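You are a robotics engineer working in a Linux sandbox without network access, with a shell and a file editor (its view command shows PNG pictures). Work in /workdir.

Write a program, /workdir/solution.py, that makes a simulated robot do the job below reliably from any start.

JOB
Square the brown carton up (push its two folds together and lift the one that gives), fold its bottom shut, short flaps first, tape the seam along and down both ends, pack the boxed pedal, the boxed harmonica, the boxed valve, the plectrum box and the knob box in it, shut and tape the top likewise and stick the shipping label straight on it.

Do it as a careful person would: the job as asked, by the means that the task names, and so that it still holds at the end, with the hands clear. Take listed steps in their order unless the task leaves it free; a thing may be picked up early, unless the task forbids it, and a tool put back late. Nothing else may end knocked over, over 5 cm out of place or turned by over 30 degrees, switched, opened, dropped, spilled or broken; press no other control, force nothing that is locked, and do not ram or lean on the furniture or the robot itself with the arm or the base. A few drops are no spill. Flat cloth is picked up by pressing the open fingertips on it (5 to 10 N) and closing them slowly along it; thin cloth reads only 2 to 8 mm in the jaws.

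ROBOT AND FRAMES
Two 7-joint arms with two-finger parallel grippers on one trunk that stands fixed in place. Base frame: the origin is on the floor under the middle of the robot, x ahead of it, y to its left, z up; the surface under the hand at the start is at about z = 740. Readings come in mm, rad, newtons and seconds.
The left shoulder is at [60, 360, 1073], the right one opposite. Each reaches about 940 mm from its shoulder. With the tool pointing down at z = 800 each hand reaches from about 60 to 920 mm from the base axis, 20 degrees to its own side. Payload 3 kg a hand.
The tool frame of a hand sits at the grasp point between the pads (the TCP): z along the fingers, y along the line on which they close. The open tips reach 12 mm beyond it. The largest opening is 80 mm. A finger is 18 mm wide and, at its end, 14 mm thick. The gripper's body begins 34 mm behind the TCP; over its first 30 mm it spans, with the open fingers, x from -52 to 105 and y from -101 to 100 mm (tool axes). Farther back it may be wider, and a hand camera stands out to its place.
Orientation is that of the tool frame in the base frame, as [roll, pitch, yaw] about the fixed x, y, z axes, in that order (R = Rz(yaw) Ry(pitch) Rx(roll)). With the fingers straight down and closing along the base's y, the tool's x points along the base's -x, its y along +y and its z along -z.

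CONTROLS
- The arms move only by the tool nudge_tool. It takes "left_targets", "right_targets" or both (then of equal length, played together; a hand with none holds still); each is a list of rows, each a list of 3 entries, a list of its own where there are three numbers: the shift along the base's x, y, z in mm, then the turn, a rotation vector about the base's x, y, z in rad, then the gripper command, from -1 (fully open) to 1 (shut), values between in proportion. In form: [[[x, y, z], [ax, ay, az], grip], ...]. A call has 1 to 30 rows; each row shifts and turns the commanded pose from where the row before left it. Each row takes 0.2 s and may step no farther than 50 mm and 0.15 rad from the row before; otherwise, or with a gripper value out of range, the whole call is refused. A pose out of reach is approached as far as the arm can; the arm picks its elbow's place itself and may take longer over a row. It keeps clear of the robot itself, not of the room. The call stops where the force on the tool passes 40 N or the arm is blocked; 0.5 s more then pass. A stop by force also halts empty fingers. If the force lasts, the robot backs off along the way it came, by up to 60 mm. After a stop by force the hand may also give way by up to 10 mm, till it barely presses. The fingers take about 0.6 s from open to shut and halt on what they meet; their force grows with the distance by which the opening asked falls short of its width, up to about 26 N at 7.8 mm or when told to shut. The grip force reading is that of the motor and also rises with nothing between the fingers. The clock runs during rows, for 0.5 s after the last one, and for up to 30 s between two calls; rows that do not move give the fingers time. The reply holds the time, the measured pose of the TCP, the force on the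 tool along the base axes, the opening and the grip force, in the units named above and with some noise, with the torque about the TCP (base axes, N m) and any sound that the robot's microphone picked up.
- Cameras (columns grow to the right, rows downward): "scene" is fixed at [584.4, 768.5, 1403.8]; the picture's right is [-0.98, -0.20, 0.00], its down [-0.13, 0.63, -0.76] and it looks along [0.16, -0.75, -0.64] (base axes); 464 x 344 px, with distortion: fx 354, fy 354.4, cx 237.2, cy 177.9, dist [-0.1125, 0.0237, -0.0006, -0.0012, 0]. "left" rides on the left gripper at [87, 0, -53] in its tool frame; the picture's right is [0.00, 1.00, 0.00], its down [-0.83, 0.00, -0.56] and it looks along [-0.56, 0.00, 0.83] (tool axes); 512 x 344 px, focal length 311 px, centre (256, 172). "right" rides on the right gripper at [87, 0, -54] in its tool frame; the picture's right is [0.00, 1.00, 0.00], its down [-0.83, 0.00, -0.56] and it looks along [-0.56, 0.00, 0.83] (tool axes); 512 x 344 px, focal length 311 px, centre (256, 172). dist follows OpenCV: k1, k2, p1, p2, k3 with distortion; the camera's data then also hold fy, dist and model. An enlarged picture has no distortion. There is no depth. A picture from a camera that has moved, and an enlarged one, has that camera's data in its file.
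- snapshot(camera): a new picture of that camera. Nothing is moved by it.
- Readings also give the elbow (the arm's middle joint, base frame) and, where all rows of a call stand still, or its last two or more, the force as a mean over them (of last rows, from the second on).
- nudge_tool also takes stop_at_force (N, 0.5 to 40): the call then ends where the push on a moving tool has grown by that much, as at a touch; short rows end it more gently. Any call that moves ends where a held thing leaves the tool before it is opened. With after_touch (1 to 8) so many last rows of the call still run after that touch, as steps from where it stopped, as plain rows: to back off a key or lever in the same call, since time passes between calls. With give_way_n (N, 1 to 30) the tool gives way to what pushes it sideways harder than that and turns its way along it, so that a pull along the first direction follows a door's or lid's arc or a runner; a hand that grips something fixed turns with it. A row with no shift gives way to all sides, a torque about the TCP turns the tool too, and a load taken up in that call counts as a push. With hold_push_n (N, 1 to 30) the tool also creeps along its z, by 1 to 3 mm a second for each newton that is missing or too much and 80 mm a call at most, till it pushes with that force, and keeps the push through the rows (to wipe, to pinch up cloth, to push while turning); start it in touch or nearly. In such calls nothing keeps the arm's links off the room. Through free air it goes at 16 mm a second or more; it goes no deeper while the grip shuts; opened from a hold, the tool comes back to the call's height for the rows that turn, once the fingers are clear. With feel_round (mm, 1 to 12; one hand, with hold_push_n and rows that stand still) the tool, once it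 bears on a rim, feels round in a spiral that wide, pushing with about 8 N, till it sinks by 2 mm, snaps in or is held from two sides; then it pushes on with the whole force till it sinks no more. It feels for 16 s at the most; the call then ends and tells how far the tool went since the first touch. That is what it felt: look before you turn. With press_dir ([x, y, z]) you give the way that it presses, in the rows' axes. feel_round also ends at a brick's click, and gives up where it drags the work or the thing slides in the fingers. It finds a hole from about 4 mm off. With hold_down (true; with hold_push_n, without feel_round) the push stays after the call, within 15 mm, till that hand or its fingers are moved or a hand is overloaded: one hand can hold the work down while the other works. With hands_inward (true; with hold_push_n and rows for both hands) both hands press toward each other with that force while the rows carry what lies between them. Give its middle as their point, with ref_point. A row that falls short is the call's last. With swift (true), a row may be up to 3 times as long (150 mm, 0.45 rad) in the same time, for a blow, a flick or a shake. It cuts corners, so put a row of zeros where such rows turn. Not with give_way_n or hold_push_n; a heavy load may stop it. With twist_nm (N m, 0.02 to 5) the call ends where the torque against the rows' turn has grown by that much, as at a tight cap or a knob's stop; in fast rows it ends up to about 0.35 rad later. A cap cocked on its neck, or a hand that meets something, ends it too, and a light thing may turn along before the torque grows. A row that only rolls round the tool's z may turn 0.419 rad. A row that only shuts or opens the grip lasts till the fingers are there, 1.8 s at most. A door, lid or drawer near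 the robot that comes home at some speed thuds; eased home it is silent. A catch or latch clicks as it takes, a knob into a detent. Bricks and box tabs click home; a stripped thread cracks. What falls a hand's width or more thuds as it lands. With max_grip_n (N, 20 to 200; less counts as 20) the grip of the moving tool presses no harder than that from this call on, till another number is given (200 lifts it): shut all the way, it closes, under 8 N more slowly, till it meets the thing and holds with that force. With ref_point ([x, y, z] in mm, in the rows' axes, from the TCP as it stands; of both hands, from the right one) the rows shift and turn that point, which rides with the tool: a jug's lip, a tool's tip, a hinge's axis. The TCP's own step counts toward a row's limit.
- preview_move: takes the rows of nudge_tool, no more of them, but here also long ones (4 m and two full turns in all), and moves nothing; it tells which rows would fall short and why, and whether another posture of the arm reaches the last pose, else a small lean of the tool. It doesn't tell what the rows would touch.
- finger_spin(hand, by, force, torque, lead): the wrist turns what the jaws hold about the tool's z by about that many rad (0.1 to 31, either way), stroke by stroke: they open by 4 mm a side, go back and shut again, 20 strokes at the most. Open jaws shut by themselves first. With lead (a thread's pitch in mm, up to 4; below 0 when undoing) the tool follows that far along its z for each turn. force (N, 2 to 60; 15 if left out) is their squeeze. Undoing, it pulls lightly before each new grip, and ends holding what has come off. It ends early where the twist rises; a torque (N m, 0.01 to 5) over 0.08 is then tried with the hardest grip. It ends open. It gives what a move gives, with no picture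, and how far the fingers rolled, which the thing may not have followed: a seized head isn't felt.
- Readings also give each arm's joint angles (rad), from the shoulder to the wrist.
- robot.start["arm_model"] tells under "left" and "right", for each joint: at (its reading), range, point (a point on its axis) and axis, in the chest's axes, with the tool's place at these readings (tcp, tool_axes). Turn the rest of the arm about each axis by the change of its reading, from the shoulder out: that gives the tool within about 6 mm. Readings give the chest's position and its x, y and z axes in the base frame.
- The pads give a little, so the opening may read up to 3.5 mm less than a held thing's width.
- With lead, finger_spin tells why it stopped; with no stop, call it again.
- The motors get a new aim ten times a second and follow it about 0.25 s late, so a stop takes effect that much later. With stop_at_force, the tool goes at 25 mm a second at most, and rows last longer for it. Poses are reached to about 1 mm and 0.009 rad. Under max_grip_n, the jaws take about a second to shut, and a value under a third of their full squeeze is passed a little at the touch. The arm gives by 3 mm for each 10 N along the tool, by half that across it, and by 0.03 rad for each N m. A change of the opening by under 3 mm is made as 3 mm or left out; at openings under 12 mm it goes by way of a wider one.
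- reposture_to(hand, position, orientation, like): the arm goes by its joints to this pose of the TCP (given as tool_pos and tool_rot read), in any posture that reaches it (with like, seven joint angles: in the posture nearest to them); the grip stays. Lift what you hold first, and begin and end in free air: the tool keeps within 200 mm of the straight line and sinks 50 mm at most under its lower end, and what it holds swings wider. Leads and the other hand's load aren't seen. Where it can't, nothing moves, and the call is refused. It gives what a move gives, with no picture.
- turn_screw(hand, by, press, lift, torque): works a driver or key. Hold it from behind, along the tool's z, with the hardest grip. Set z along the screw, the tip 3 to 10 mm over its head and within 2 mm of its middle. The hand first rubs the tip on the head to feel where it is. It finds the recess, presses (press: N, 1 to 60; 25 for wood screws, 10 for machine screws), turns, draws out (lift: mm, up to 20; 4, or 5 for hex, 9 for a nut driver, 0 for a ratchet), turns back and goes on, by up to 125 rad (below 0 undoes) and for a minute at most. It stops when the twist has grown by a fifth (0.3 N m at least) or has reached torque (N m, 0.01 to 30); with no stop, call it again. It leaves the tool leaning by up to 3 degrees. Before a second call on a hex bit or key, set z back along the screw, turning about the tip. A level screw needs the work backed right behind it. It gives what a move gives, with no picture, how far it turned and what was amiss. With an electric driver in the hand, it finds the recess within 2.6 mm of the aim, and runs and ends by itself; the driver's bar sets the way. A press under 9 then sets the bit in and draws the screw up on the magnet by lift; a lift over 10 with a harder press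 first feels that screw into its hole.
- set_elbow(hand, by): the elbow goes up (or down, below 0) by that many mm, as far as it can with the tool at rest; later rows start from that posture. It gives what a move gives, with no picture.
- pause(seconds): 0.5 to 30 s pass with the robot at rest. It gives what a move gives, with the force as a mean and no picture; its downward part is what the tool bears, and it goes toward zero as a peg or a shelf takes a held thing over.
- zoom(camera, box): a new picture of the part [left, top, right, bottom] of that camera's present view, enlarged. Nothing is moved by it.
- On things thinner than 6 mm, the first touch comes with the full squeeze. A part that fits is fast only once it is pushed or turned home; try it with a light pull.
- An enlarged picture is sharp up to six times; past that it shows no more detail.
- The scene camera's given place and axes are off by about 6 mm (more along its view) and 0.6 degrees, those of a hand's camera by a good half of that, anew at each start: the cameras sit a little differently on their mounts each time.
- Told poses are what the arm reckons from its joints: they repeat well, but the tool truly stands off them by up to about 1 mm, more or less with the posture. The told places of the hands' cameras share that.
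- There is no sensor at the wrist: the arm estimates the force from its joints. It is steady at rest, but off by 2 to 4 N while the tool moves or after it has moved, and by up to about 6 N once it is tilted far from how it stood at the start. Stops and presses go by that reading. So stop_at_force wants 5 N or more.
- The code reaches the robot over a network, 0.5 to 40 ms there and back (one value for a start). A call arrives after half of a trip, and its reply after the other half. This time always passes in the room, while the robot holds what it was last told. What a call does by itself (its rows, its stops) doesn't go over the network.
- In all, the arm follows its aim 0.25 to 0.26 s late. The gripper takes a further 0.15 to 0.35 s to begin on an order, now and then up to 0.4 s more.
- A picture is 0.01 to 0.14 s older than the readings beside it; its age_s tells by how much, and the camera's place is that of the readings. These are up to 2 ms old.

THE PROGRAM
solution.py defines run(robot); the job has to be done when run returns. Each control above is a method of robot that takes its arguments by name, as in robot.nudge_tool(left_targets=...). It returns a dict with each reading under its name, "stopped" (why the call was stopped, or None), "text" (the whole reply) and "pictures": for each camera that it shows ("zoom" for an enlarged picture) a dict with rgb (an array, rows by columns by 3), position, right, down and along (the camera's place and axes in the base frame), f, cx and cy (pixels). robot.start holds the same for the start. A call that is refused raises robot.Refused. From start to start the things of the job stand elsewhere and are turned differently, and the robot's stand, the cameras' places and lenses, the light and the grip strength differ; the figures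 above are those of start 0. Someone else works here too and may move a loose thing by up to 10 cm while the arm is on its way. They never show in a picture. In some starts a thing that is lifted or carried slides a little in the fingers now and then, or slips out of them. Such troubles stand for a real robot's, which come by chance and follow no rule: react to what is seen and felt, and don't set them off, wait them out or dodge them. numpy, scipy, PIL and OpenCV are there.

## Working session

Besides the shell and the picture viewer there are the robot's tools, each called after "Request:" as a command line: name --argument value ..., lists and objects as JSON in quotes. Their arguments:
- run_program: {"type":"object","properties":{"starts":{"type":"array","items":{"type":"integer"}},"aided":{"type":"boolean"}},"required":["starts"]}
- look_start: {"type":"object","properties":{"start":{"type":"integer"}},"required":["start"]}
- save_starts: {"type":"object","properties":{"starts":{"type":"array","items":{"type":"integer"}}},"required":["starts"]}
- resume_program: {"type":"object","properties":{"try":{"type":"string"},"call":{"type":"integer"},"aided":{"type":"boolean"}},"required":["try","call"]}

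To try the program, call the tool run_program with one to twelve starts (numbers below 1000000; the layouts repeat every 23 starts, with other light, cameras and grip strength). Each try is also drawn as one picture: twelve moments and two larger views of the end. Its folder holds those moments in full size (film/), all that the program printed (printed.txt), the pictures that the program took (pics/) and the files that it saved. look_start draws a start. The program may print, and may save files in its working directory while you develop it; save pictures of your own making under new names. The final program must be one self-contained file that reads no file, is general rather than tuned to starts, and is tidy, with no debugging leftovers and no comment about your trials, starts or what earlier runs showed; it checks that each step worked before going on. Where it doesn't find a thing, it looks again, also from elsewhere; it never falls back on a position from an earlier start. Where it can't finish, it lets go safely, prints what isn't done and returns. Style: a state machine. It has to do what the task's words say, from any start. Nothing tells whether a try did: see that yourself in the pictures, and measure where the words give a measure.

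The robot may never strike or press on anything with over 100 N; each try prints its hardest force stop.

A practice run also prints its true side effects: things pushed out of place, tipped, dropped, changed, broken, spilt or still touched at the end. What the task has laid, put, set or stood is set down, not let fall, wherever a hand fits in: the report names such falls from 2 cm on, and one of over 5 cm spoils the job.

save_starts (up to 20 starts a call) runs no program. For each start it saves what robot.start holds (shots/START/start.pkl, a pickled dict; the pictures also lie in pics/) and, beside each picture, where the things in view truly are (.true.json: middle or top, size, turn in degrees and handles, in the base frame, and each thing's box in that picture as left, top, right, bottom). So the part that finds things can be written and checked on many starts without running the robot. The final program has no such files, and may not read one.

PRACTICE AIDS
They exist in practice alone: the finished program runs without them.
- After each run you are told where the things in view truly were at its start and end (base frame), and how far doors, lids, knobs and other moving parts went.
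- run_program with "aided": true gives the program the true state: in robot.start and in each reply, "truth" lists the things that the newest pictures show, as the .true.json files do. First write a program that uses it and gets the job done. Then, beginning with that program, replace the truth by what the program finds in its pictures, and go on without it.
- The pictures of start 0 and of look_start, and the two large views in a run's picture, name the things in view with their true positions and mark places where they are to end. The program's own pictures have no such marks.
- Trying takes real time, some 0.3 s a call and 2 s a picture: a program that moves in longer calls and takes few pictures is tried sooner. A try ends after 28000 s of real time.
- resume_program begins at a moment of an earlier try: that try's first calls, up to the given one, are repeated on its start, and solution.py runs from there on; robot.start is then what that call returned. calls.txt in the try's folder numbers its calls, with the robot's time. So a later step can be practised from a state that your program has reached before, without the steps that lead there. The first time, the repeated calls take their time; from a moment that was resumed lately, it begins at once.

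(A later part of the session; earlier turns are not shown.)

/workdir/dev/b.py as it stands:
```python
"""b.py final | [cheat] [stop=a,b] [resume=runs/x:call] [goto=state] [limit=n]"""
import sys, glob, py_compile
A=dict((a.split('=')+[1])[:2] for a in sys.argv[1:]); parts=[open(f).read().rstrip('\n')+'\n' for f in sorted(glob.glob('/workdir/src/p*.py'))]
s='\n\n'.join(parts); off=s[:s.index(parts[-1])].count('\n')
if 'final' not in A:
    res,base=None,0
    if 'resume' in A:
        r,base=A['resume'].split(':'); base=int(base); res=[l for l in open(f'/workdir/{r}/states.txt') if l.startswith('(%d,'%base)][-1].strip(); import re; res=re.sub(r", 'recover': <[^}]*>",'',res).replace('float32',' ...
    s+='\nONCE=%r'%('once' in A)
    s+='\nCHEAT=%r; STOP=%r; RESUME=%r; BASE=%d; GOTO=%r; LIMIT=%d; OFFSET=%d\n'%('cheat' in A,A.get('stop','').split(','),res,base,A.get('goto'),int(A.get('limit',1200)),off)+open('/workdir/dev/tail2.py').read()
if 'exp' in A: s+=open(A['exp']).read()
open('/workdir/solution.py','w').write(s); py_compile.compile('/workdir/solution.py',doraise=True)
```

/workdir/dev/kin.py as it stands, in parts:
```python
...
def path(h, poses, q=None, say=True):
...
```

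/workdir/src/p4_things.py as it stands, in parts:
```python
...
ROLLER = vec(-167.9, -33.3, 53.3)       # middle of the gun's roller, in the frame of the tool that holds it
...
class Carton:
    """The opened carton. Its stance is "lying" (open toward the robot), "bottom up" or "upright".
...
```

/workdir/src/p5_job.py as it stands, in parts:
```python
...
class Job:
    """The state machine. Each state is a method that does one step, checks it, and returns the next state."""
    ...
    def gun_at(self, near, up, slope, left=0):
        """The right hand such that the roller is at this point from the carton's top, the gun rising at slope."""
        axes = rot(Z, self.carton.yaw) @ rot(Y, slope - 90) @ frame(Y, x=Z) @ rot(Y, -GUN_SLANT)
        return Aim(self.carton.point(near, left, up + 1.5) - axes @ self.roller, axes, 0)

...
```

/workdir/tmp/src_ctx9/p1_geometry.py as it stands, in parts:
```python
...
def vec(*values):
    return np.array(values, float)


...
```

```bash
cd /workdir && sed -n '584,596p;618,621p' src/p5_job.py | cut -c1-170; Q="tape return_gun" END=check_tape python3 dev/dry.py 4 | cut -c1-150; grep -n "tape:" runs/062_start4/trace.txt | awk 'NR<60' | cut -c1-170 | tail -32
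```

```text
        arms.move("right", gun(-50, 8.5, 85), step=5)

        arms.lift_off("left")
        arms.move("left", Aim(carton.point(60, 130, 80)), Aim(carton.point(-20, 130, 70), pointing(-carton.left, 38, carton.left), 0),
                  Aim(carton.point(-20, 64, 35)), Aim(carton.point(-20, 62, 19)), step=30)
        arms.hold_down("left", 22, press_dir=[0, 0, -1])
        arms.move("right", gun(30, 7.5, 55), gun(90, 3.5, 27), gun(106, 3.5, 25), step=6)
        corner = [gun(113.5 + 19 * sind(angle), 15 * cosd(angle), 25) for angle in (0, 30, 60, 90)]
        arms.move("right", gun(108, 13, 25), *corner, gun(134, -8, 13), step=4)
        near = self.feel(lambda near: gun(near, -8, 13), [131, *np.arange(128, 108, -1)], carton.near, 6.5)
        arms.move("right", gun(near - 1, -8, 13), gun(near - 2, -74, 13), step=5)

        arms.heard = ""
            arms.move("right", *self.gun_swing(grip)[::-1], step=25)
        self.release_gun(grip)
        arms.park("right")
        return self.check_tape
tape l [601.  46. 989.] [ 0.5  0.2  0.   2.  -0.1  0.7  0.5]
tape l [601.  46. 926.] [ 0.5  0.3  0.   2.1 -0.2  0.5  0.5]
tape l [601.  46. 926.] [ 0.5  0.3  0.   2.1 -0.2  0.5  0.5]
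tape r [ 806.   16. 1024.] [-0.3  1.1  1.   1.3  0.7  0.6  1.2]
tape r [ 773.   21. 1024.] [-0.3  1.   1.1  1.5  0.7  0.5  1.1]
tape r [ 768.   21. 1094.] [-0.4  0.9  1.1  1.5  0.7  0.5  1.2]
tape r [ 795.   18. 1121.] [-0.3  0.9  1.   1.3  0.7  0.7  1.5]
tape r [ 795.   18. 1103.] [-0.3  0.9  1.   1.3  0.7  0.7  1.5]
tape r [ 727.   27. 1105.] [-0.4  0.8  1.1  1.6  0.8  0.5  1.3]
tape l [601.  46. 971.] [ 0.5  0.3  0.   2.1 -0.2  0.6  0.5]
tape l [688.  96. 936.] [ 0.   0.6  0.3  1.7  0.7  0.9 -1.9]
tape l [688.  96. 936.] [ 0.   0.6  0.3  1.7  0.7  0.9 -1.9]
tape r [ 552.   52. 1087.] [-0.7  1.3  1.7  2.3  0.9 -0.4  0.4]
tape r [ 411.   72. 1027.] [-0.7  1.4  1.5  2.7  0.  -0.6  0.5]
tape r [365.  78. 983.] [-0.8  1.7  1.3  2.7 -0.2 -0.6  0.1]
tape r [380.  76. 983.] [-0.8  1.7  1.3  2.7 -0.2 -0.6  0.1]
tape r [381.  76. 917.] [-0.7  1.7  1.1  2.6 -0.4 -0.6  0.3]
tape r [388.  75. 999.] [-0.7  1.7  1.5  2.6  0.4 -0.6  0.4]
tape r [ 365.   78. 1000.] [-0.7  1.7  1.5  2.7  0.4 -0.6  0.4]
tape r [ 350.   80. 1000.] [-0.7  1.7  1.5  2.7  0.3 -0.6  0.4]
tape l [688.  96. 981.] [ 0.   0.5  0.3  1.7  0.6  1.  -1.8]
tape l [ 500.  420. 1080.] [-0.2 -0.3  0.1  2.4  0.   1.1 -0.2]
tape r [ 399.   73. 1127.] [-0.8  0.8  1.7  2.7  0.  -0.6  1.7]
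return_gun r [ 677. -147. 1144.] [-1.1  1.2  1.6  2.1 -0.   0.5  1.7]
return_gun r [ 680. -172.  830.] [-0.5  0.8  0.8  1.9 -1.2  0.6  1.2]
return_gun r [ 680. -172.  795.] [-0.4  0.8  0.7  1.9 -1.3  0.6  1.3]
return_gun r [ 680. -172.  762.] [-0.4  0.9  0.7  1.9 -1.3  0.6  1.3]
return_gun r [ 680. -172.  762.] [-0.4  0.9  0.7  1.9 -1.3  0.6  1.3]
return_gun r [ 668. -171.  888.] [-0.5  0.7  0.9  2.  -1.1  0.7  1.2]
return_gun r [ 500. -420. 1080.] [-2.1  0.7  2.1  2.3 -0.6  1.3  0.4]
239:281 642s check_tape:601 nud l[ 503   36 1126] F[0 1 1] o80.1 q[ 0.21 -0.09  0.43  2.04 -0.03  1.09  0.65] 
240:282 643s check_tape:601 nud l[ 503   36 1126] F[0 1 1] o80.1 q[ 0.21 -0.09  0.43  2.04 -0.03  1.09  0.65] 
241:284 648s check_tape:601 nud l[ 818  143 1006] F[1 0 0] o80.1 q[-0.08  0.9   0.44  1.02  0.2   1.21 -2.13] 
242:285 649s check_tape:601 nud l[ 818  143 1007] F[1 0 0] o80.1 q[-0.08  0.9   0.44  1.02  0.2   1.21 -2.13] 
517:625 1354s tape:549 nud l[ 653   43 1109] F[2 1 1] o79.8 q[ 0.34  0.6   0.41  1.14 -0.55  1.72 -0.87] 
518:626 1356s tape:549 nud l[ 653   46 1109] F[1 1 0] o79.8 q[ 0.33  0.59  0.41  1.15 -0.55  1.72 -0.87] 
519:628 1358s tape:549 nud l[ 519  148 1052] F[0 0 0] o79.8 q[ 0.07 -0.2   0.35  2.38  0.18  0.77 -0.4 ] 
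520:629 1359s tape:549 nud l[ 520  148 1052] F[-1  0  1] o79.8 q[ 0.07 -0.19  0.35  2.38  0.18  0.77 -0.4 ] 
521:631 1364s tape:551 nud l[592  44 911] F[1 0 0] o59.8 q[ 0.17  0.38  0.37  2.09 -0.41  0.54  0.71] 
522:632 1368s tape:553 nud l[593  44 858] F[-2  2 19] o59.0 q[ 0.23  0.48  0.3   2.08 -0.5   0.44  0.79] 
523:633 1370s tape:554 nud l[593  44 858] F[-6  3 23] o59.0 q[ 0.23  0.48  0.3   2.08 -0.5   0.44  0.79] 
524:634 1372s tape:558 nud r[832  12 967] F[ 0  0 -6] o21.8 q[0.03 1.1  0.5  1.01 1.03 0.89 1.25] 
532:642 1384s tape:560 nud r[ 806   16 1026] F[ 3  1 -5] o22.1 q[-0.02  0.91  0.54  1.22  1.09  0.83  1.22] 
533:643 1386s tape:561 nud r[ 792   18 1056] F[-1  1 -6] o21.8 q[-0.04  0.83  0.55  1.29  1.1   0.84  1.26] 
547:657 1405s tape:564 nud r[ 723   26 1039] F[1 1 7] o21.8 q[-0.14  0.66  0.66  1.63  1.3   0.72  0.96] 
548:658 1406s tape:566 nud l[592  45 891] F[0 0 0] o59.8 q[ 0.2   0.42  0.34  2.09 -0.44  0.51  0.73] 
549:659 1411s tape:567 nud l[683  95 862] F[0 0 1] o0.0 q[-0.51  0.95  0.92  1.79 -0.05  0.65 -1.52] 
550:660 1413s tape:569 nud l[683  96 859] F[-6  1 21] o0.0 q[-0.51  0.95  0.92  1.79 -0.05  0.64 -1.52] 
551:661 1419s tape:570 nud r[ 546   50 1015] F[0 0 0] o22.6 q[-0.25  0.3   0.87  2.2   2.13  0.66 -0.2 ] 
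552:662 1425s tape:570 nud r[404  68 953] F[1 1 1] o22.4 q[-0.14  0.21  0.9   2.56  2.69  0.98 -1.13] 
553:663 1429s tape:571 nud r[377  72 942] F[ 0  3 -5] o21.8 q[-0.11  0.22  0.92  2.61  2.75  1.01 -1.16] 
559:669 1438s tape:574 nud r[386  71 877] F[-5  1 -5] o21.8 q[-0.04  0.49  0.77  2.54  2.66  1.08 -1.34] 
560:670 1444s tape:577 nud r[358  74 927] F[ 1 -1 -6] o21.8 q[-0.17  0.24  1.01  2.6   2.7   0.9  -0.78] 
561:671 1445s tape:579 nud r[344  76 927] F[ 0  1 -7] o21.8 q[-0.16  0.22  1.03  2.62  2.74  0.91 -0.78] 
562:672 1447s tape:582 nud l[683  95 894] F[0 0 0] o0.0 q[-0.54  0.89  0.96  1.8  -0.03  0.68 -1.5 ] 
563:673 1451s tape:583 nud l[ 499  421 1080] F[1 0 2] o80.1 q[-1.13 -0.53  0.89  2.37  0.45  1.16 -0.5 ] 
564:674 1453s tape:583 rep l[ 500  420 1080] F[0 0 0] o80.1 q[-0.06 -0.32 -0.07  2.39 -0.02  1.07 -0.11] r[344  76 927] F[ 0  1 -6] o21.8 q[-0.16  0.22  1.03  2.62  2.74 
565:675 1454s tape:584 nud r[ 393   69 1069] F[-2  2 -8] o21.8 q[-0.11 -0.33  0.94  2.56  2.41  0.8   0.09] 
577:689 1483s check_tape:601 nud l[ 497   39 1051] F[1 0 2] o80.1 q[ 0.22 -0.04  0.43  2.19 -0.06  0.91  0.69] 
578:690 1484s check_tape:601 nud l[ 497   39 1051] F[1 0 1] o80.1 q[ 0.22 -0.04  0.43  2.19 -0.06  0.91  0.68] 
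579:692 1488s check_tape:601 nud l[812 141 931] F[0 1 0] o80.1 q[-0.14  0.96  0.52  1.15  0.14  1.04 -2.15] 
580:693 1490s check_tape:601 nud l[812 141 932] F[0 0 0] o80.1 q[-0.14  0.96  0.52  1.15  0.14  1.04 -2.15] 
```

```bash
cd /workdir && python3 -c "
import sys; sys.path.insert(0,'dev'); import kin; print(kin._M['right']['range'])"; grep -n "take_gun\|pick" runs/062_start10/log.txt runs/062_start4/log.txt runs/062_start12/log.txt runs/062_start21/log.txt | head -40; python3 dev/b.py resume=runs/062_start10:189 stop=turn_upright limit=150
```

```text
[[-2.86234, 2.86234], [-1.72788, 1.72788], [-2.86234, 2.86234], [0.10472, 3.03687], [-2.86234, 2.86234], [-0.57596, 3.12414], [-3.64774, 2.07694]]
runs/062_start10/log.txt:32:[189] 458s take_gun
runs/062_start10/log.txt:42:[278] 633s take_gun
runs/062_start10/log.txt:54:[381] 826s take_gun
runs/062_start4/log.txt:36:[202] 484s take_gun
runs/062_start4/log.txt:57:[361] 842s pick
runs/062_start4/log.txt:66:[393] 900s pick
runs/062_start4/log.txt:70:[418] 948s pick
runs/062_start4/log.txt:74:[444] 993s pick
runs/062_start4/log.txt:78:[460] 1019s pick
runs/062_start4/log.txt:82:[491] 1069s pick
runs/062_start4/log.txt:86:[516] 1114s pick
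runs/062_start4/log.txt:90:[532] 1139s pick
runs/062_start4/log.txt:92:SETBACK [544] pick: the knob box is not between the fingers
runs/062_start4/log.txt:93:[547] 1166s pick
runs/062_start4/log.txt:97:[573] 1208s pick
runs/062_start4/log.txt:104:[611] 1322s take_gun
runs/062_start12/log.txt:34:[190] 465s take_gun
runs/062_start12/log.txt:55:[346] 815s pick
runs/062_start12/log.txt:59:[372] 862s pick
runs/062_start12/log.txt:63:[397] 905s pick
runs/062_start12/log.txt:67:[422] 947s pick
runs/062_start12/log.txt:71:[447] 990s pick
runs/062_start12/log.txt:75:[472] 1031s pick
runs/062_start12/log.txt:96:[567] 1294s take_gun
runs/062_start12/log.txt:109:[631] 1420s take_gun
runs/062_start12/log.txt:122:[682] 1514s take_gun
runs/062_start12/log.txt:133:[731] 1609s take_gun
runs/062_start21/log.txt:32:[182] 447s take_gun
runs/062_start21/log.txt:42:[266] 620s take_gun
runs/062_start21/log.txt:64:[398] 910s pick
runs/062_start21/log.txt:68:[424] 957s pick
runs/062_start21/log.txt:72:[450] 1001s pick
runs/062_start21/log.txt:76:[475] 1043s pick
runs/062_start21/log.txt:78:SETBACK [487] pick: the plectrum box is not between the fingers
runs/062_start21/log.txt:79:[489] 1068s pick
runs/062_start21/log.txt:83:[514] 1108s pick
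runs/062_start21/log.txt:87:[539] 1149s pick
```

Request:
resume_program --try "runs/062_start10" --call 189 --aided true

```text
start 10: the program ran to its end; ended at 668 s after 105 calls; force stops 0; side effects: none; picture: runs/066_start10/film.png
truly, at the start (base frame, mm): brown carton middle [655.0, 58.0, 742.0], turned -83.0 degrees; boxed pedal middle [629.0, 279.0, 764.0], turned 103.0 degrees; brown carton inside top [611.0, 52.0, 818.0], turned -83.0 degrees; boxed harmonica middle [707.0, 296.0, 757.0], turned 103.0 degrees; boxed valve middle [775.0, 312.0, 759.0], turned 103.0 degrees; plectrum box middle [853.0, 286.0, 756.0], turned 103.0 degrees; knob box middle [834.0, 368.0, 758.0], turned 103.0 degrees; shipping label middle [688.0, -456.0, 815.0], turned -96.0 degrees; brown carton back bottom flap middle [586.0, -102.0, 751.0], turned to 0.0 degrees (shut 90.0, open 0.0); brown carton back wall middle [674.0, -91.0, 751.0], turned to 178.0 degrees (shut 90.0, open 0.0); red tape gun middle [681.0, -283.0, 769.0], turned 0.0 degrees; goods board middle [736.0, 303.0, 744.0], turned 103.0 degrees; brown carton front bottom flap middle [567.0, 46.0, 742.0], turned to 0.0 degrees (shut 90.0, open 0.0); brown carton back top flap middle [762.0, -80.0, 751.0], turned to 0.0 degrees (shut 90.0, open 0.0); brown carton left bottom flap middle [567.0, 82.0, 748.0], turned to 0.0 degrees (shut 90.0, open 0.0); brown carton left wall middle [651.0, 92.0, 748.0], turned to 2.0 degrees (shut 90.0, open 0.0)
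truly, at the end (base frame, mm): brown carton middle [653.0, -98.0, 866.0], turned -6.0 degrees; boxed pedal middle [629.0, 279.0, 764.0], turned 103.0 degrees; brown carton inside top [661.0, -22.0, 911.0], turned -6.0 degrees; boxed harmonica middle [707.0, 296.0, 757.0], turned 103.0 degrees; boxed valve middle [775.0, 312.0, 759.0], turned 103.0 degrees; plectrum box middle [853.0, 286.0, 756.0], turned 103.0 degrees; knob box middle [834.0, 368.0, 758.0], turned 103.0 degrees; shipping label middle [688.0, -456.0, 815.0], turned -96.0 degrees; brown carton front bottom flap middle [657.0, -60.0, 917.0], turned to 90.2 degrees (shut 90.0, open 0.0); brown carton left bottom flap middle [585.0, -13.0, 913.0], turned to 90.0 degrees (shut 90.0, open 0.0); brown carton right bottom flap middle [732.0, -31.0, 913.0], turned to 90.1 degrees (shut 90.0, open 0.0); red tape gun middle [680.0, -284.0, 769.0], turned 0.0 degrees; brown carton back bottom flap middle [660.0, 17.0, 917.0], turned to 90.3 degrees (shut 90.0, open 0.0); brown carton front top flap middle [653.0, -98.0, 778.0], turned to 0.7 degrees (shut 90.0, open 0.0); brown carton left wall middle [547.0, -10.0, 866.0], turned to 91.9 degrees (shut 90.0, open 0.0); brown carton right wall middle [770.0, -33.0, 866.0], turned to 91.9 degrees (shut 90.0, open 0.0)
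truly, parts that move: brown carton back bottom flap turns from 90 (shut) to 0 (open) degrees: 0 at the start, 0 to 90.3 on the way, 90.3 at the end; brown carton back wall turns from 90 (shut) to 0 (open) degrees: 178 at the start, 88 to 178 on the way, 88.1 at the end; brown carton front bottom flap turns from 90 (shut) to 0 (open) degrees: 0 at the start, 0 to 90.4 on the way, 90.2 at the end; brown carton back top flap turns from 90 (shut) to 0 (open) degrees: 0 at the start, -0.4 to 0.7 on the way, 0.7 at the end; brown carton left bottom flap turns from 90 (shut) to 0 (open) degrees: 0 at the start, 0 to 90.3 on the way, 90 at the end; brown carton left wall turns from 90 (shut) to 0 (open) degrees: 2 at the start, 2 to 92 on the way, 91.9 at the end; brown carton right bottom flap turns from 90 (shut) to 0 (open) degrees: 89.6 at the start, 89.6 to 90.2 on the way, 90.1 at the end; brown carton left top flap turns from 90 (shut) to 0 (open) degrees: 0 at the start, 0 to 0 on the way, 0 at the end
stopped for development
```

```bash
cd /workdir && cat runs/066_start10/log.txt; grep -v "carton:\|look:" runs/066_start10/trace.txt | cut -c1-200 | sed -n 8,80p
```

```text
[189] 0s take_gun
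     see carton  656,-22,-6.3,88,90,42,42,-1.8 err -3.7,-0.1,-0.3,-0.0,0.5,0.6,-2.2,-0.1  #192 x2
     see gun  719,-272,0.0 err 2.7,-0.2,0.0  #199 x1
[207] 489s tape
[255] 594s return_gun
[262] 613s check_tape
     see carton  658,-22,-6.6,90,90,90,90,-1.9 err -3.3,0.1,-0.6,0.0,-0.1,-0.3,-0.2,-0.1  #265 x2
     see tape_cover  1.0,1.0,0.9  #271 x2
[274] 630s tidy_gun
     see gun  728,-270,-0.1  #278 x1
[291] 663s tidy_gun
     see gun  718,-273,0.3 err 2.9,-0.1,0.3  #294 x1
205 485s grasp_gun:502 nud r[ 640 -297  772] F[1 0 1] o28.0 g0 q[ 0.06  0.61 -0.01  2.22 -0.45  0.01  0.49] 
206 487s grasp_gun:503 nud r[ 654 -296  772] F[-1  1 -1] o28.0 g0 q[ 0.03  0.63  0.02  2.17 -0.44  0.04  0.48] 
207 489s grasp_gun:504 nud r[ 654 -296  772] F[ 0  0 -1] o22.0 g20 q[ 0.04  0.63  0.01  2.17 -0.44  0.04  0.48] 
208 493s tape:571 nud l[598 -13 989] F[ 0 -1 -3] o59.6 g0 q[ 0.22  0.35  0.44  1.91 -0.36  0.76  0.75] 
209 496s tape:573 nud l[597 -14 933] F[ 0 -2 11] o58.0 g0 q[ 0.25  0.44  0.39  1.93 -0.44  0.65  0.81] 
210 498s tape:574 nud l[598 -15 932] F[-7  1 23] o58.0 g0 q[ 0.25  0.44  0.39  1.93 -0.44  0.65  0.81] 
211 504s tape:578 nud r[ 803  -37 1026] F[-2 -1 -4] o22.0 g20 q[-0.26  0.92  0.78  1.36  0.92  0.76  1.06] 
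212 506s feel:560 nud r[ 794  -35 1026] F[-2  0 -6] o22.0 g20 q[-0.29  0.89  0.8   1.41  0.95  0.74  1.03] 
213 507s feel:563 nud r[ 785  -34 1026] F[ 1 -1 -4] o22.0 g20 q[-0.3   0.87  0.81  1.46  0.97  0.73  1.01] 
214 508s feel:563 nud r[ 783  -34 1026] F[ 0 -2 -4] o22.0 g20 q[-0.31  0.87  0.82  1.47  0.97  0.72  1.  ] 
215 509s feel:563 nud r[ 782  -34 1026] F[ 0 -1 -4] o22.0 g20 q[-0.31  0.86  0.82  1.48  0.98  0.72  0.99] 
216 510s feel:563 nud r[ 780  -34 1026] F[ 2 -1 -4] o22.0 g20 q[-0.32  0.86  0.82  1.49  0.98  0.71  0.99] 
217 511s feel:563 nud r[ 778  -35 1026] F[ 2  0 -4] o22.0 g20 q[-0.32  0.85  0.83  1.5   0.99  0.71  0.97] 
218 512s feel:563 nud r[ 776  -34 1026] F[ 3  0 -3] o22.4 g20 q[-0.33  0.85  0.83  1.51  1.    0.71  0.97] 
219 516s tape:580 nud r[ 770  -33 1096] F[ 2 -1 -2] o22.8 g20 q[-0.34  0.73  0.84  1.51  0.99  0.75  1.09] 
220 519s tape:581 nud r[ 793  -36 1123] F[ 0  0 -5] o22.0 g20 q[-0.26  0.78  0.76  1.33  0.91  0.89  1.39] 
221 521s feel:560 nud r[ 792  -36 1119] F[-1  0 -4] o22.0 g20 q[-0.26  0.78  0.76  1.33  0.91  0.89  1.38] 
222 522s feel:563 nud r[ 793  -36 1115] F[-1  1 -3] o22.0 g20 q[-0.26  0.78  0.76  1.34  0.91  0.88  1.37] 
223 523s feel:563 nud r[ 793  -36 1114] F[-2 -1 -4] o22.0 g20 q[-0.26  0.79  0.76  1.33  0.91  0.88  1.37] 
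224 524s feel:563 nud r[ 792  -36 1112] F[-2 -1 -4] o22.0 g20 q[-0.26  0.79  0.76  1.34  0.91  0.88  1.37] 
225 525s feel:563 nud r[ 793  -36 1110] F[-1 -1 -5] o22.0 g20 q[-0.26  0.79  0.76  1.34  0.91  0.88  1.36] 
226 526s feel:563 nud r[ 793  -36 1109] F[-3 -2 -5] o22.0 g20 q[-0.26  0.79  0.76  1.34  0.91  0.88  1.36] 
227 527s feel:563 nud r[ 793  -35 1108] F[-2 -1 -2] o22.0 g21 q[-0.26  0.79  0.76  1.34  0.91  0.88  1.36] 
228 528s feel:563 nud r[ 793  -36 1106] F[-3 -2 -3] o22.0 g20 q[-0.26  0.79  0.76  1.34  0.91  0.88  1.36] 
229 530s feel:563 nud r[ 793  -36 1105] F[-3  0 -3] o22.0 g21 q[-0.26  0.8   0.76  1.34  0.91  0.88  1.36] 
230 531s feel:563 nud r[ 792  -36 1104] F[-4  0 -1] o22.0 g20 q[-0.26  0.8   0.76  1.34  0.92  0.88  1.35] 
231 532s feel:563 nud r[ 793  -36 1104] F[-4  1  2] o22.0 g20 q[-0.26  0.8   0.76  1.34  0.92  0.88  1.35] 
232 533s feel:563 nud r[ 793  -36 1104] F[-2  1  6] o22.0 g20 q[-0.26  0.8   0.76  1.34  0.92  0.88  1.36] 
233 536s tape:584 nud r[ 726  -29 1106] F[0 1 8] o22.0 g20 q[-0.43  0.62  0.91  1.68  1.08  0.75  1.13] 
234 538s tape:586 nud l[598 -13 965] F[ 1 -2 -1] o59.6 g0 q[ 0.24  0.39  0.41  1.92 -0.39  0.72  0.77] 
235 539s tape:586 pau l[598 -13 965] F[ 1 -2 -1] o59.6 g0 q[ 0.24  0.39  0.41  1.92 -0.39  0.72  0.77] r[ 726  -28 1106] F[ 1  0 10] o22.0 g20 q[-0.43  0.62  0.91  1.68  1.08  0.75  1.13] 
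236 544s tape:587 nud l[683  36 936] F[ 2 -2  1] o0.0 g15 q[-0.31  0.74  0.81  1.74  0.2   0.7  -1.52] 
237 546s tape:589 nud l[683  37 933] F[-2 -2 21] o0.0 g15 q[-0.31  0.75  0.81  1.74  0.2   0.69 -1.52] 
238 552s tape:590 nud r[ 552  -11 1086] F[0 0 0] o22.4 g20 q[-0.96 -0.02  1.41  2.31  1.95  0.87  0.14] 
239 559s tape:590 nud r[ 414    5 1027] F[-2  0  2] o22.4 g20 q[-0.53 -0.51  1.23  2.74  2.57  1.19 -0.44] 
240 565s tape:592 nud r[368  10 984] F[-2 -2 -4] o22.0 g20 q[-0.5  -0.39  1.33  2.84  2.78  1.26 -0.86] 
241 566s feel:560 nud r[371  10 983] F[-3 -1 -5] o22.0 g20 q[-0.52 -0.38  1.34  2.83  2.77  1.26 -0.86] 
242 567s feel:563 nud r[373  10 983] F[-5 -1 -4] o22.0 g20 q[-0.53 -0.37  1.34  2.83  2.75  1.26 -0.86] 
243 568s feel:563 nud r[374   9 983] F[-6  0 -4] o22.0 g20 q[-0.53 -0.37  1.34  2.83  2.75  1.26 -0.86] 
244 569s feel:563 nud r[375   9 983] F[-8 -1 -4] o22.0 g20 q[-0.53 -0.37  1.34  2.82  2.74  1.26 -0.86] 
245 570s feel:563 nud r[376   9 983] F[-7 -1 -4] o22.0 g20 q[-0.54 -0.36  1.34  2.82  2.74  1.25 -0.86] 
246 572s feel:563 nud r[377   9 983] F[-7 -1 -4] o22.4 g20 q[-0.55 -0.36  1.35  2.82  2.74  1.25 -0.86] 
247 575s tape:594 nud r[379   9 917] F[-7  0 -4] o22.8 g21 q[-1.16 -0.44  1.97  2.79  2.82  1.46 -0.91] 
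248 582s tape:597 nud r[378   9 998] F[ 0 -1 -4] o22.4 g20 q[-0.39 -0.43  1.16  2.77  2.5   1.1  -0.1 ] 
249 582s tape:597 nud r[368  10 999] F[-1 -1 -6] o22.4 g20 q[-0.35 -0.46  1.14  2.79  2.52  1.09 -0.09] 
250 584s tape:599 nud r[353  12 998] F[-2  0 -5] o22.4 g20 q[-0.28 -0.49  1.13  2.82  2.56  1.09 -0.07] 
251 585s tape:602 nud l[683  38 966] F[ 2 -3 -2] o0.0 g16 q[-0.33  0.7   0.83  1.73  0.22  0.75 -1.5 ] 
252 587s tape:602 pau l[683  38 966] F[ 1 -3 -2] o0.0 g16 q[-0.33  0.7   0.83  1.73  0.22  0.75 -1.5 ] r[354  12 998] F[-3  0 -6] o22.4 g20 q[-0.28 -0.49  1.13  2.82  2.56  1.09 -0.07] 
253 590s tape:603 nud l[ 500  419 1080] F[ 0 -2 -1] o80.0 g0 q[-0.76 -0.39  0.58  2.39  0.24  1.09 -0.32] 
254 592s tape:603 rep l[ 500  421 1080] F[ 0 -2 -1] o80.0 g0 q[-0.06 -0.32 -0.07  2.39 -0.03  1.07 -0.11] r[354  12 998] F[-2 -2 -7] o22.4 g20 q[-0.28 -0.49  1.13  2.82  2.56  1.09 -0.07] 
255 594s tape:604 nud r[ 402    7 1125] F[-1  0 -5] o22.0 g20 q[-0.2  -0.65  0.83  2.67  2.16  1.03  0.44] 
256 598s return_gun:617 nud r[ 684 -204 1143] F[-3 -1 -6] o22.0 g20 q[-0.57  0.24  0.6   1.91  1.28  1.2   0.92] 
257 603s return_gun:618 nud r[ 659 -298  833] F[-2  0 -4] o22.0 g20 q[ 0.08  0.48  0.01  2.22 -0.2   0.15  0.28] 
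258 604s release_gun:511 nud r[ 660 -298  798] F[ 0  0 -5] o22.0 g20 q[ 0.1   0.56 -0.02  2.19 -0.21  0.08  0.29] 
259 607s release_gun:512 nud r[ 660 -298  772] F[-1  2 -2] o22.0 g20 q[ 0.12  0.63 -0.04  2.17 -0.21  0.02  0.3 ] stopped in row 11 (right hand): the force on the tool changed by as much as was asked;
260 609s release_gun:513 nud r[ 660 -298  772] F[0 2 1] o50.0 g0 q[ 0.12  0.63 -0.04  2.17 -0.21  0.04  0.3 ] 
261 611s release_gun:514 nud r[ 643 -299  888] F[0 0 0] o50.0 g0 q[ 0.04  0.31  0.06  2.3  -0.16  0.25  0.23] 
262 613s return_gun:620 nud r[ 499 -420 1080] F[3 0 0] o80.0 g0 q[-0.1  -0.32 -0.03  2.39 -0.01  1.08 -0.13] 
269 623s check_tape:624 nud l[ 497  -18 1126] F[ 2 -2 -1] o80.0 g0 q[ 0.3   0.02  0.44  1.93 -0.08  1.13  0.76] 
270 624s check_tape:624 nud l[ 497  -18 1126] F[ 2 -2 -1] o80.0 g0 q[ 0.3   0.02  0.44  1.93 -0.08  1.13  0.76] 
272 629s check_tape:624 nud l[ 805   88 1004] F[ 2 -2 -1] o80.0 g0 q[-0.09  0.87  0.54  1.14  0.16  1.05 -2.09] 
273 630s check_tape:624 nud l[ 805   89 1004] F[ 2 -2 -1] o80.0 g0 q[-0.09  0.87  0.54  1.14  0.16  1.05 -2.09] 
275 635s tidy_gun:518 nud l[ 499  418 1080] F[ 2 -3 -2] o80.0 g0 q[-0.37 -0.33  0.22  2.4   0.09  1.07 -0.2 ] 
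276 638s tidy_gun:519 nud r[ 630 -230 1011] F[1 0 1] o80.0 g0 q[ 0.16  0.23  0.25  1.98 -0.77  1.16 -0.7 ] 
277 639s tidy_gun:519 nud r[ 630 -230 1011] F[1 1 0] o80.0 g0 q[ 0.16  0.23  0.25  1.98 -0.77  1.16 -0.7 ] 
279 643s grasp_gun:495 nud r[ 633 -289  826] F[-1  1  0] o80.0 g0 q[ 0.1   0.45 -0.02  2.24 -0.73  0.23  0.76] 
280 644s grasp_gun:496 nud r[ 633 -289  826] F[0 1 0] o80.0 g0 q[ 0.1   0.45 -0.02  2.24 -0.73  0.23  0.76] 
282 646s grasp_gun:500 nud r[ 635 -290  816] F[ 0 -1 -1] o50.0 g0 q[ 0.11  0.48 -0.04  2.22 -0.74  0.22  0.77] 
283 648s grasp_gun:501 nud r[ 651 -296  770] F[ 1 -1  2] o50.0 g0 q[ 0.14  0.63 -0.09  2.13 -0.78  0.15  0.81] 
284 650s grasp_gun:502 nud r[ 651 -296  770] F[1 0 2] o28.0 g0 q[ 0.14  0.63 -0.09  2.13 -0.78  0.15  0.81] 
285 652s grasp_gun:503 nud r[ 664 -296  770] F[0 1 0] o28.0 g0 q[ 0.12  0.65 -0.06  2.08 -0.75  0.18  0.78] 
286 654s grasp_gun:504 nud r[ 664 -296  771] F[2 1 3] o22.8 g21 q[ 0.11  0.64 -0.05  2.09 -0.74  0.17  0.77] 
287 655s tidy_gun:528 nud r[ 650 -298  781] F[ 1 -1 -5] o22.0 g20 q[ 0.12  0.59 -0.07  2.14 -0.75  0.17  0.78] 
```

View /workdir/runs/066_start10/film.png

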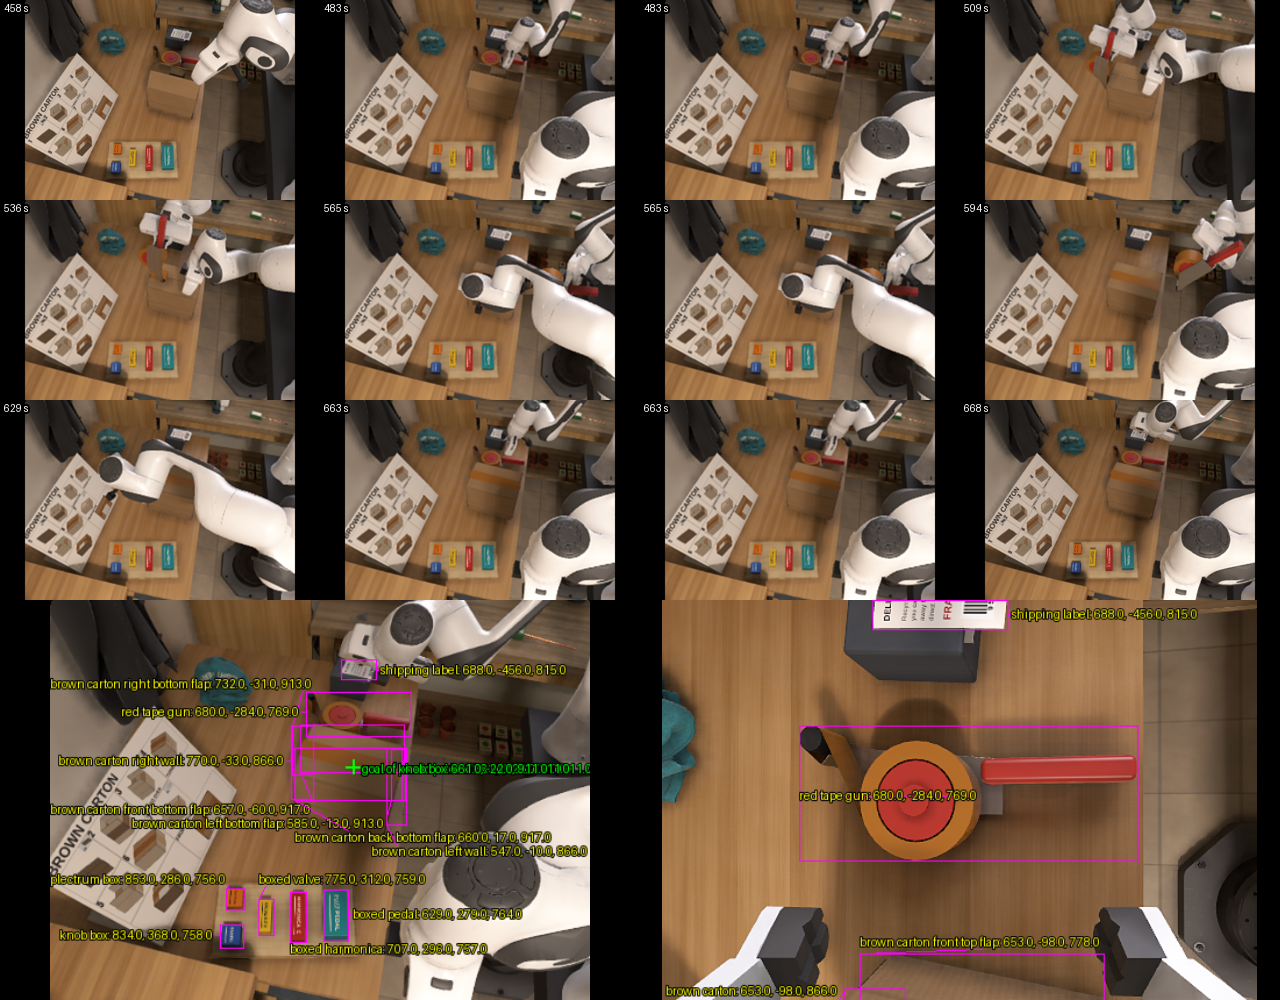

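```bash
cd /workdir && grep -o "^([0-9]*, '[a-z_]*'\|'roller': array([^)]*)\|'gun': array([^)]*)" runs/066_start10/states.txt | paste - - - ; grep -n "ROLLER" src/*.py | cut -c1-160
```

```text
(189, 'take_gun'	'gun': array([ 718.3004, -272.4374,    0.0049])	'roller': array([-175.5,  -33.3,   55.7])
(207, 'tape'	'gun': array([ 718.6898, -272.1838,    0.0189])	'roller': array([-167.9,  -33.3,   53.3])
(255, 'return_gun'	'gun': array([ 718.6898, -272.1838,    0.0189])	'roller': array([-163.3196,  -33.3   ,   51.8646])
(262, 'check_tape'	'gun': array([ 718.6898, -272.1838,    0.0189])	'roller': array([-163.3196,  -33.3   ,   51.8646])
(274, 'tidy_gun'	'gun': array([ 718.6898, -272.1838,    0.0189])	'roller': array([-163.3196,  -33.3   ,   51.8646])
(291, 'tidy_gun'	'gun': array([ 718.389 , -272.149 ,    0.0856])	'roller': array([-163.3196,  -33.3   ,   51.8646])
src/p4_things.py:32:ROLLER = vec(-167.9, -33.3, 53.3)       # middle of the gun's roller, in the frame of the tool that holds it
src/p5_job.py:89:        self.roller = ROLLER
src/p5_job.py:554:        self.roller = ROLLER
src/p5_job.py:611:        grip = grip.moved(grip.axes @ (ROLLER - self.roller))
```

```bash
cd /workdir && grep -o "^([0-9]*, '[a-z_]*'\|'right': Aim(at=array([^)]*)" runs/066_start10/states.txt | paste - - ; python3 - <<'E'
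import glob
for f in sorted(glob.glob('/workdir/src/p*.py')): exec(compile(open(f).read(),f,'exec'))
j=Job.__new__(Job); j.carton=Carton(656.3,-22,-6.3,'bottom up'); j.roller=ROLLER
for a in [(-145,-74,80),(-135,-74,80),(-103,22,90),(-103,4,90)]: print(a,j.gun_at(*a).at.round(1))
j.roller=vec(-163.3,-33.3,51.86)
for a in [(-50,8.5,85),(106,3.5,25),(134,-8,13),(131,-8,13),(124,-8,13),(122,-74,13),(205,-72,48),(220,-72,48),(190,45,55)]: print(a,j.gun_at(*a).at.round(1))
E
```

```text
(189, 'take_gun'	'right': Aim(at=array([ 500., -420., 1080.])
(207, 'tape'	'right': Aim(at=array([ 653.6986, -298.9053,  770.    ])
(255, 'return_gun'	'right': Aim(at=array([ 396.8198,    6.19  , 1122.9666])
(262, 'check_tape'	'right': Aim(at=array([ 500., -420., 1080.])
(274, 'tidy_gun'	'right': Aim(at=array([ 500., -420., 1080.])
(291, 'tidy_gun'	'right': Aim(at=array([ 637.4594, -293.6577,  887.7981])
(-145, -74, 80) [ 802.5  -38.8 1023.8]
(-135, -74, 80) [ 792.6  -37.7 1023.8]
(-103, 22, 90) [ 791.7  -37.6 1116.7]
(-103, 4, 90) [ 791.7  -37.6 1098.7]
(-50, 8.5, 85) [ 724.1  -30.1 1100.6]
(106, 3.5, 25) [ 410.5    4.5 1024.6]
(134, -8, 13) [364.5   9.6 981.5]
(131, -8, 13) [367.5   9.2 981.5]
(124, -8, 13) [374.5   8.5 981.5]
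(122, -74, 13) [376.5   8.2 915.5]
(205, -72, 48) [363.1   9.7 996.1]
(220, -72, 48) [348.2  11.4 996.1]
(190, 45, 55) [ 396.8    6.  1123. ]
```

```bash
cd /workdir && head -14 runs/066_start10/trace.txt | cut -c1-150; tail -8 runs/066_start10/trace.txt | cut -c1-150; grep -n "^18[5-9]\|^19[0-9]" runs/062_start10/trace.txt | cut -c1-200 | head; sed -n 1,12p runs/066_start10/calls.txt | cut -c1-200
```

```text
190 460s see_carton:162 nud l[ 627    6 1185] F[-1  0 -1] o79.6 g0 q[ 0.4   0.52  0.41  1.09 -0.54  1.75 -0.82] 
191 461s see_carton:162 nud l[ 627    6 1185] F[-1  0 -1] o79.6 g0 q[ 0.4   0.52  0.41  1.09 -0.54  1.75 -0.82] 
193 463s see_carton:162 nud l[ 524   91 1130] F[ 1 -3 -2] o79.6 g0 q[ 0.16 -0.18  0.34  2.16  0.12  0.97 -0.26] 
194 464s see_carton:162 nud l[ 524   91 1130] F[ 1 -3 -2] o79.6 g0 q[ 0.16 -0.18  0.34  2.16  0.12  0.98 -0.26] 
196 469s take_gun:548 nud l[ 500  421 1080] F[ 1 -3 -1] o79.6 g0 q[-0.2  -0.32  0.06  2.39  0.02  1.07 -0.16] 
197 473s take_gun:549 nud r[ 629 -229 1013] F[1 1 3] o79.6 g0 q[ 0.12  0.22  0.29  1.98 -0.77  1.16 -0.7 ] 
198 474s take_gun:549 nud r[ 629 -229 1013] F[1 2 3] o79.6 g0 q[ 0.12  0.22  0.29  1.98 -0.77  1.16 -0.7 ] 
200 478s grasp_gun:495 nud r[ 623 -297  829] F[-1 -1  0] o79.6 g0 q[-0.02  0.43  0.07  2.33 -0.43  0.09  0.46] 
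201 479s grasp_gun:496 nud r[ 623 -297  828] F[-1 -1  0] o79.6 g0 q[-0.02  0.43  0.07  2.33 -0.43  0.09  0.47] 
203 480s grasp_gun:500 nud r[ 625 -296  819] F[-1  0  0] o49.6 g0 q[ 0.    0.46  0.05  2.31 -0.44  0.08  0.48] 
204 483s grasp_gun:501 nud r[ 641 -296  772] F[1 1 0] o49.6 g0 q[ 0.05  0.61 -0.01  2.22 -0.45  0.02  0.49] 
205 485s grasp_gun:502 nud r[ 640 -297  772] F[1 0 1] o28.0 g0 q[ 0.06  0.61 -0.01  2.22 -0.45  0.01  0.49] 
206 487s grasp_gun:503 nud r[ 654 -296  772] F[-1  1 -1] o28.0 g0 q[ 0.03  0.63  0.02  2.17 -0.44  0.04  0.48] 
207 489s grasp_gun:504 nud r[ 654 -296  772] F[ 0  0 -1] o22.0 g20 q[ 0.04  0.63  0.01  2.17 -0.44  0.04  0.48] 
286 654s grasp_gun:504 nud r[ 664 -296  771] F[2 1 3] o22.8 g21 q[ 0.11  0.64 -0.05  2.09 -0.74  0.17  0.77] 
287 655s tidy_gun:528 nud r[ 650 -298  781] F[ 1 -1 -5] o22.0 g20 q[ 0.12  0.59 -0.07  2.14 -0.75  0.17  0.78] 
288 656s release_gun:511 nud r[ 650 -299  794] F[-1  2 -5] o22.0 g19 q[ 0.11  0.56 -0.06  2.16 -0.75  0.18  0.77] 
289 658s release_gun:512 nud r[ 650 -298  774] F[ 1  0 -1] o22.0 g20 q[ 0.15  0.61 -0.1   2.14 -0.78  0.13  0.81] stopped in row 10 (right hand): the 
290 661s release_gun:513 nud r[ 650 -298  774] F[ 0 -1  2] o50.0 g0 q[ 0.14  0.61 -0.09  2.14 -0.76  0.15  0.79] 
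291 663s release_gun:514 nud r[ 638 -294  887] F[ 0  0 -3] o50.0 g0 q[ 0.03  0.31  0.07  2.27 -0.58  0.33  0.6 ] 
292 667s tidy_gun:519 nud r[ 629 -230 1011] F[1 0 0] o80.0 g0 q[ 0.13  0.23  0.28  1.98 -0.77  1.16 -0.7 ] 
293 668s tidy_gun:519 nud r[ 629 -230 1011] F[ 1  0 -1] o80.0 g0 q[ 0.13  0.23  0.28  1.98 -0.77  1.16 -0.7 ] 
150:185 454s see_carton:156 nud l[ 628   10 1184] F[ 0 -1 -3] o79.6 q[ 0.4   0.51  0.4   1.1  -0.52  1.74 -0.82] 
151:187 457s see_carton:156 nud l[ 524   95 1131] F[ 0 -2 -1] o79.6 q[ 0.17 -0.18  0.32  2.16  0.12  0.97 -0.26] 
152:188 458s see_carton:156 nud l[ 525   94 1130] F[ 0 -2 -1] o79.6 q[ 0.17 -0.18  0.32  2.16  0.11  0.97 -0.26] 
153:190 462s take_gun:524 nud l[ 500  423 1080] F[-1  1  0] o79.6 q[-0.16 -0.32  0.01  2.39  0.    1.07 -0.15] 
154:191 466s take_gun:525 nud r[ 628 -229 1013] F[0 2 1] o79.6 q[ 0.12  0.22  0.29  1.98 -0.76  1.17 -0.7 ] 
155:192 467s take_gun:525 nud r[ 628 -229 1013] F[0 2 0] o79.6 q[ 0.12  0.22  0.29  1.98 -0.76  1.16 -0.7 ] 
156:194 471s grasp_gun:482 nud r[ 622 -298  828] F[0 0 1] o79.6 q[-0.01  0.43  0.06  2.33 -0.44  0.09  0.47] 
157:195 472s grasp_gun:483 nud r[ 622 -298  828] F[0 0 1] o79.6 q[-0.01  0.43  0.06  2.33 -0.44  0.09  0.47] 
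158:197 474s grasp_gun:485 nud r[ 626 -298  819] F[-1  1  1] o49.6 q[ 0.    0.46  0.04  2.31 -0.44  0.08  0.48] 
159:198 476s grasp_gun:486 nud r[ 641 -298  772] F[ 0 -2  0] o49.6 q[ 0.06  0.61 -0.01  2.22 -0.45  0.02  0.5 ] 
1 1.9 s nudge_tool
2 7.3 s nudge_tool
3 8.4 s nudge_tool
4 8.4 s snapshot
5 12.6 s nudge_tool
6 13.7 s nudge_tool
7 13.7 s snapshot
8 16.7 s nudge_tool
9 17.8 s nudge_tool
10 17.8 s snapshot
11 21.1 s nudge_tool
12 22.2 s nudge_tool
```

```bash
cd /workdir && ls runs/062_start7; grep -h "left the tool" runs/0[4-6]*/trace.txt | cut -c1-230 | head -20; grep -l "left the tool" runs/*/trace.txt; grep -H SETBACK runs/062*/log.txt | cut -c10-150 | grep -v "not to be seen" | head -50
```

```text
calls.txt
film
film.png
log.txt
pics
printed.txt
solution.py
states.txt
trace.txt
vision.txt
247 585s release_gun:492 nud r[ 683 -406  937] F[-2  1 -2] o0.0 q[ 0.24  0.31 -0.31  2.16  0.19  0.39 -0.09] stopped in row 6 (right hand): the held thing left the tool; the commanded pose is now the measured 
458 1014s stow:680 nud l[658 392 928] F[2 0 0] o0.0 q[ 0.11  0.34 -0.11  2.01 -0.37  0.84 -1.27] stopped in row 6 (left hand): the held thing left the tool; the commanded pose is now the measured o
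530 1134s stow:680 nud l[588 344 882] F[1 1 0] o0.0 q[ 0.11  0.27 -0.02  2.26 -0.47  0.71 -1.07] stopped in row 4 (left hand): the held thing left the tool; the commanded pose is now the measured o
415 923s stow:680 nud l[758 248 931] F[1 0 0] o0.0 q[ 0.12  0.68  0.14  1.44 -0.44  1.13 -1.14] stopped in row 6 (left hand): the held thing left the tool; the commanded pose is now the measured o
584 1292s return_gun:594 nud r[ 696 -283 1125] F[3 1 2] o0.0 q[-0.4   0.31  0.26  1.8   1.23  1.41  1.07] stopped in row 11 (right hand): the held thing left the tool; the commanded pose is now the measured
runs/062_start21/trace.txt
runs/062_start4/trace.txt
runs/062_start6/trace.txt
runs/062_start7/trace.txt
start0/log.txt:SETBACK [466] pick: the boxed pedal is not between the fingers
start0/log.txt:SETBACK [481] pick: the boxed pedal is not between the fingers
start0/log.txt:SETBACK [496] pick: the boxed pedal is not between the fingers
start0/log.txt:SETBACK [511] pick: the boxed pedal is not between the fingers
start0/log.txt:SETBACK [526] pick: the boxed pedal is not between the fingers
start0/log.txt:SETBACK [541] pick: the boxed pedal is not between the fingers
start0/log.txt:SETBACK [557] pick: the boxed pedal is not between the fingers
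start0/log.txt:SETBACK [571] pick: the boxed pedal is not between the fingers
start1/log.txt:SETBACK [70] overbend: the right hand did not get to its aim
start10/log.txt:SETBACK [417] tape: the roller does not meet the carton
start12/log.txt:SETBACK [484] fold_short: stopped in row 11 (left hand): the force on the tool passed its limit at 40 N (the readings are fro
start12/log.txt:SETBACK [498] fold_short: stopped in row 19 (left hand): the force on the tool passed its limit at 40 N (the readings are fro
start12/log.txt:SETBACK [512] fold_short: stopped in row 17 (left hand): the force on the tool passed its limit at 40 N (the readings are fro
start12/log.txt:SETBACK [590] tape: the right hand did not get to its aim
start12/log.txt:SETBACK [653] tape: the right hand did not get to its aim
start12/log.txt:SETBACK [656] return_gun: the right hand did not get to its aim
start12/log.txt:SETBACK [704] tape: the right hand did not get to its aim
start12/log.txt:SETBACK [753] tape: the right hand did not get to its aim
start13/log.txt:SETBACK [391] pick: the boxed harmonica is not between the fingers
start14/log.txt:SETBACK [384] pick: the boxed harmonica is not between the fingers
start16/log.txt:SETBACK [350] pick: the boxed pedal is not between the fingers
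start16/log.txt:SETBACK [365] pick: the boxed pedal is not between the fingers
start16/log.txt:SETBACK [380] pick: the boxed pedal is not between the fingers
start16/log.txt:SETBACK [395] pick: the boxed pedal is not between the fingers
start16/log.txt:SETBACK [410] pick: the boxed pedal is not between the fingers
start16/log.txt:SETBACK [426] pick: the boxed pedal is not between the fingers
start16/log.txt:SETBACK [441] pick: the boxed pedal is not between the fingers
start16/log.txt:SETBACK [456] pick: the boxed pedal is not between the fingers
start21/log.txt:SETBACK [247] return_gun: stopped in row 6 (right hand): the held thing left the tool; the commanded pose is now the measured
start21/log.txt:SETBACK [487] pick: the plectrum box is not between the fingers
start21/log.txt:SETBACK [551] fold_short: stopped in row 2 (left hand): the force on the tool passed its limit at 46 N (the readings are from
start21/log.txt:SETBACK [566] fold_short: stopped in row 2 (left hand): the force on the tool passed its limit at 46 N (the readings are from
start21/log.txt:SETBACK [582] fold_short: stopped in row 3 (left hand): the force on the tool passed its limit at 45 N (the readings are from
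start21/log.txt:SETBACK [597] fold_short: stopped in row 3 (left hand): the force on the tool passed its limit at 45 N (the readings are from
start4/log.txt:SETBACK [375] stow: the left hand did not get to its aim
start4/log.txt:SETBACK [458] stow: stopped in row 6 (left hand): the held thing left the tool; the commanded pose is now the measured one
start4/log.txt:SETBACK [530] stow: stopped in row 4 (left hand): the held thing left the tool; the commanded pose is now the measured one
start4/log.txt:SETBACK [544] pick: the knob box is not between the fingers
start6/log.txt:SETBACK [373] pick: the boxed harmonica has been moved
start6/log.txt:SETBACK [415] stow: stopped in row 6 (left hand): the held thing left the tool; the commanded pose is now the measured one
start7/log.txt:SETBACK [584] return_gun: stopped in row 11 (right hand): the held thing left the tool; the commanded pose is now the measured
```

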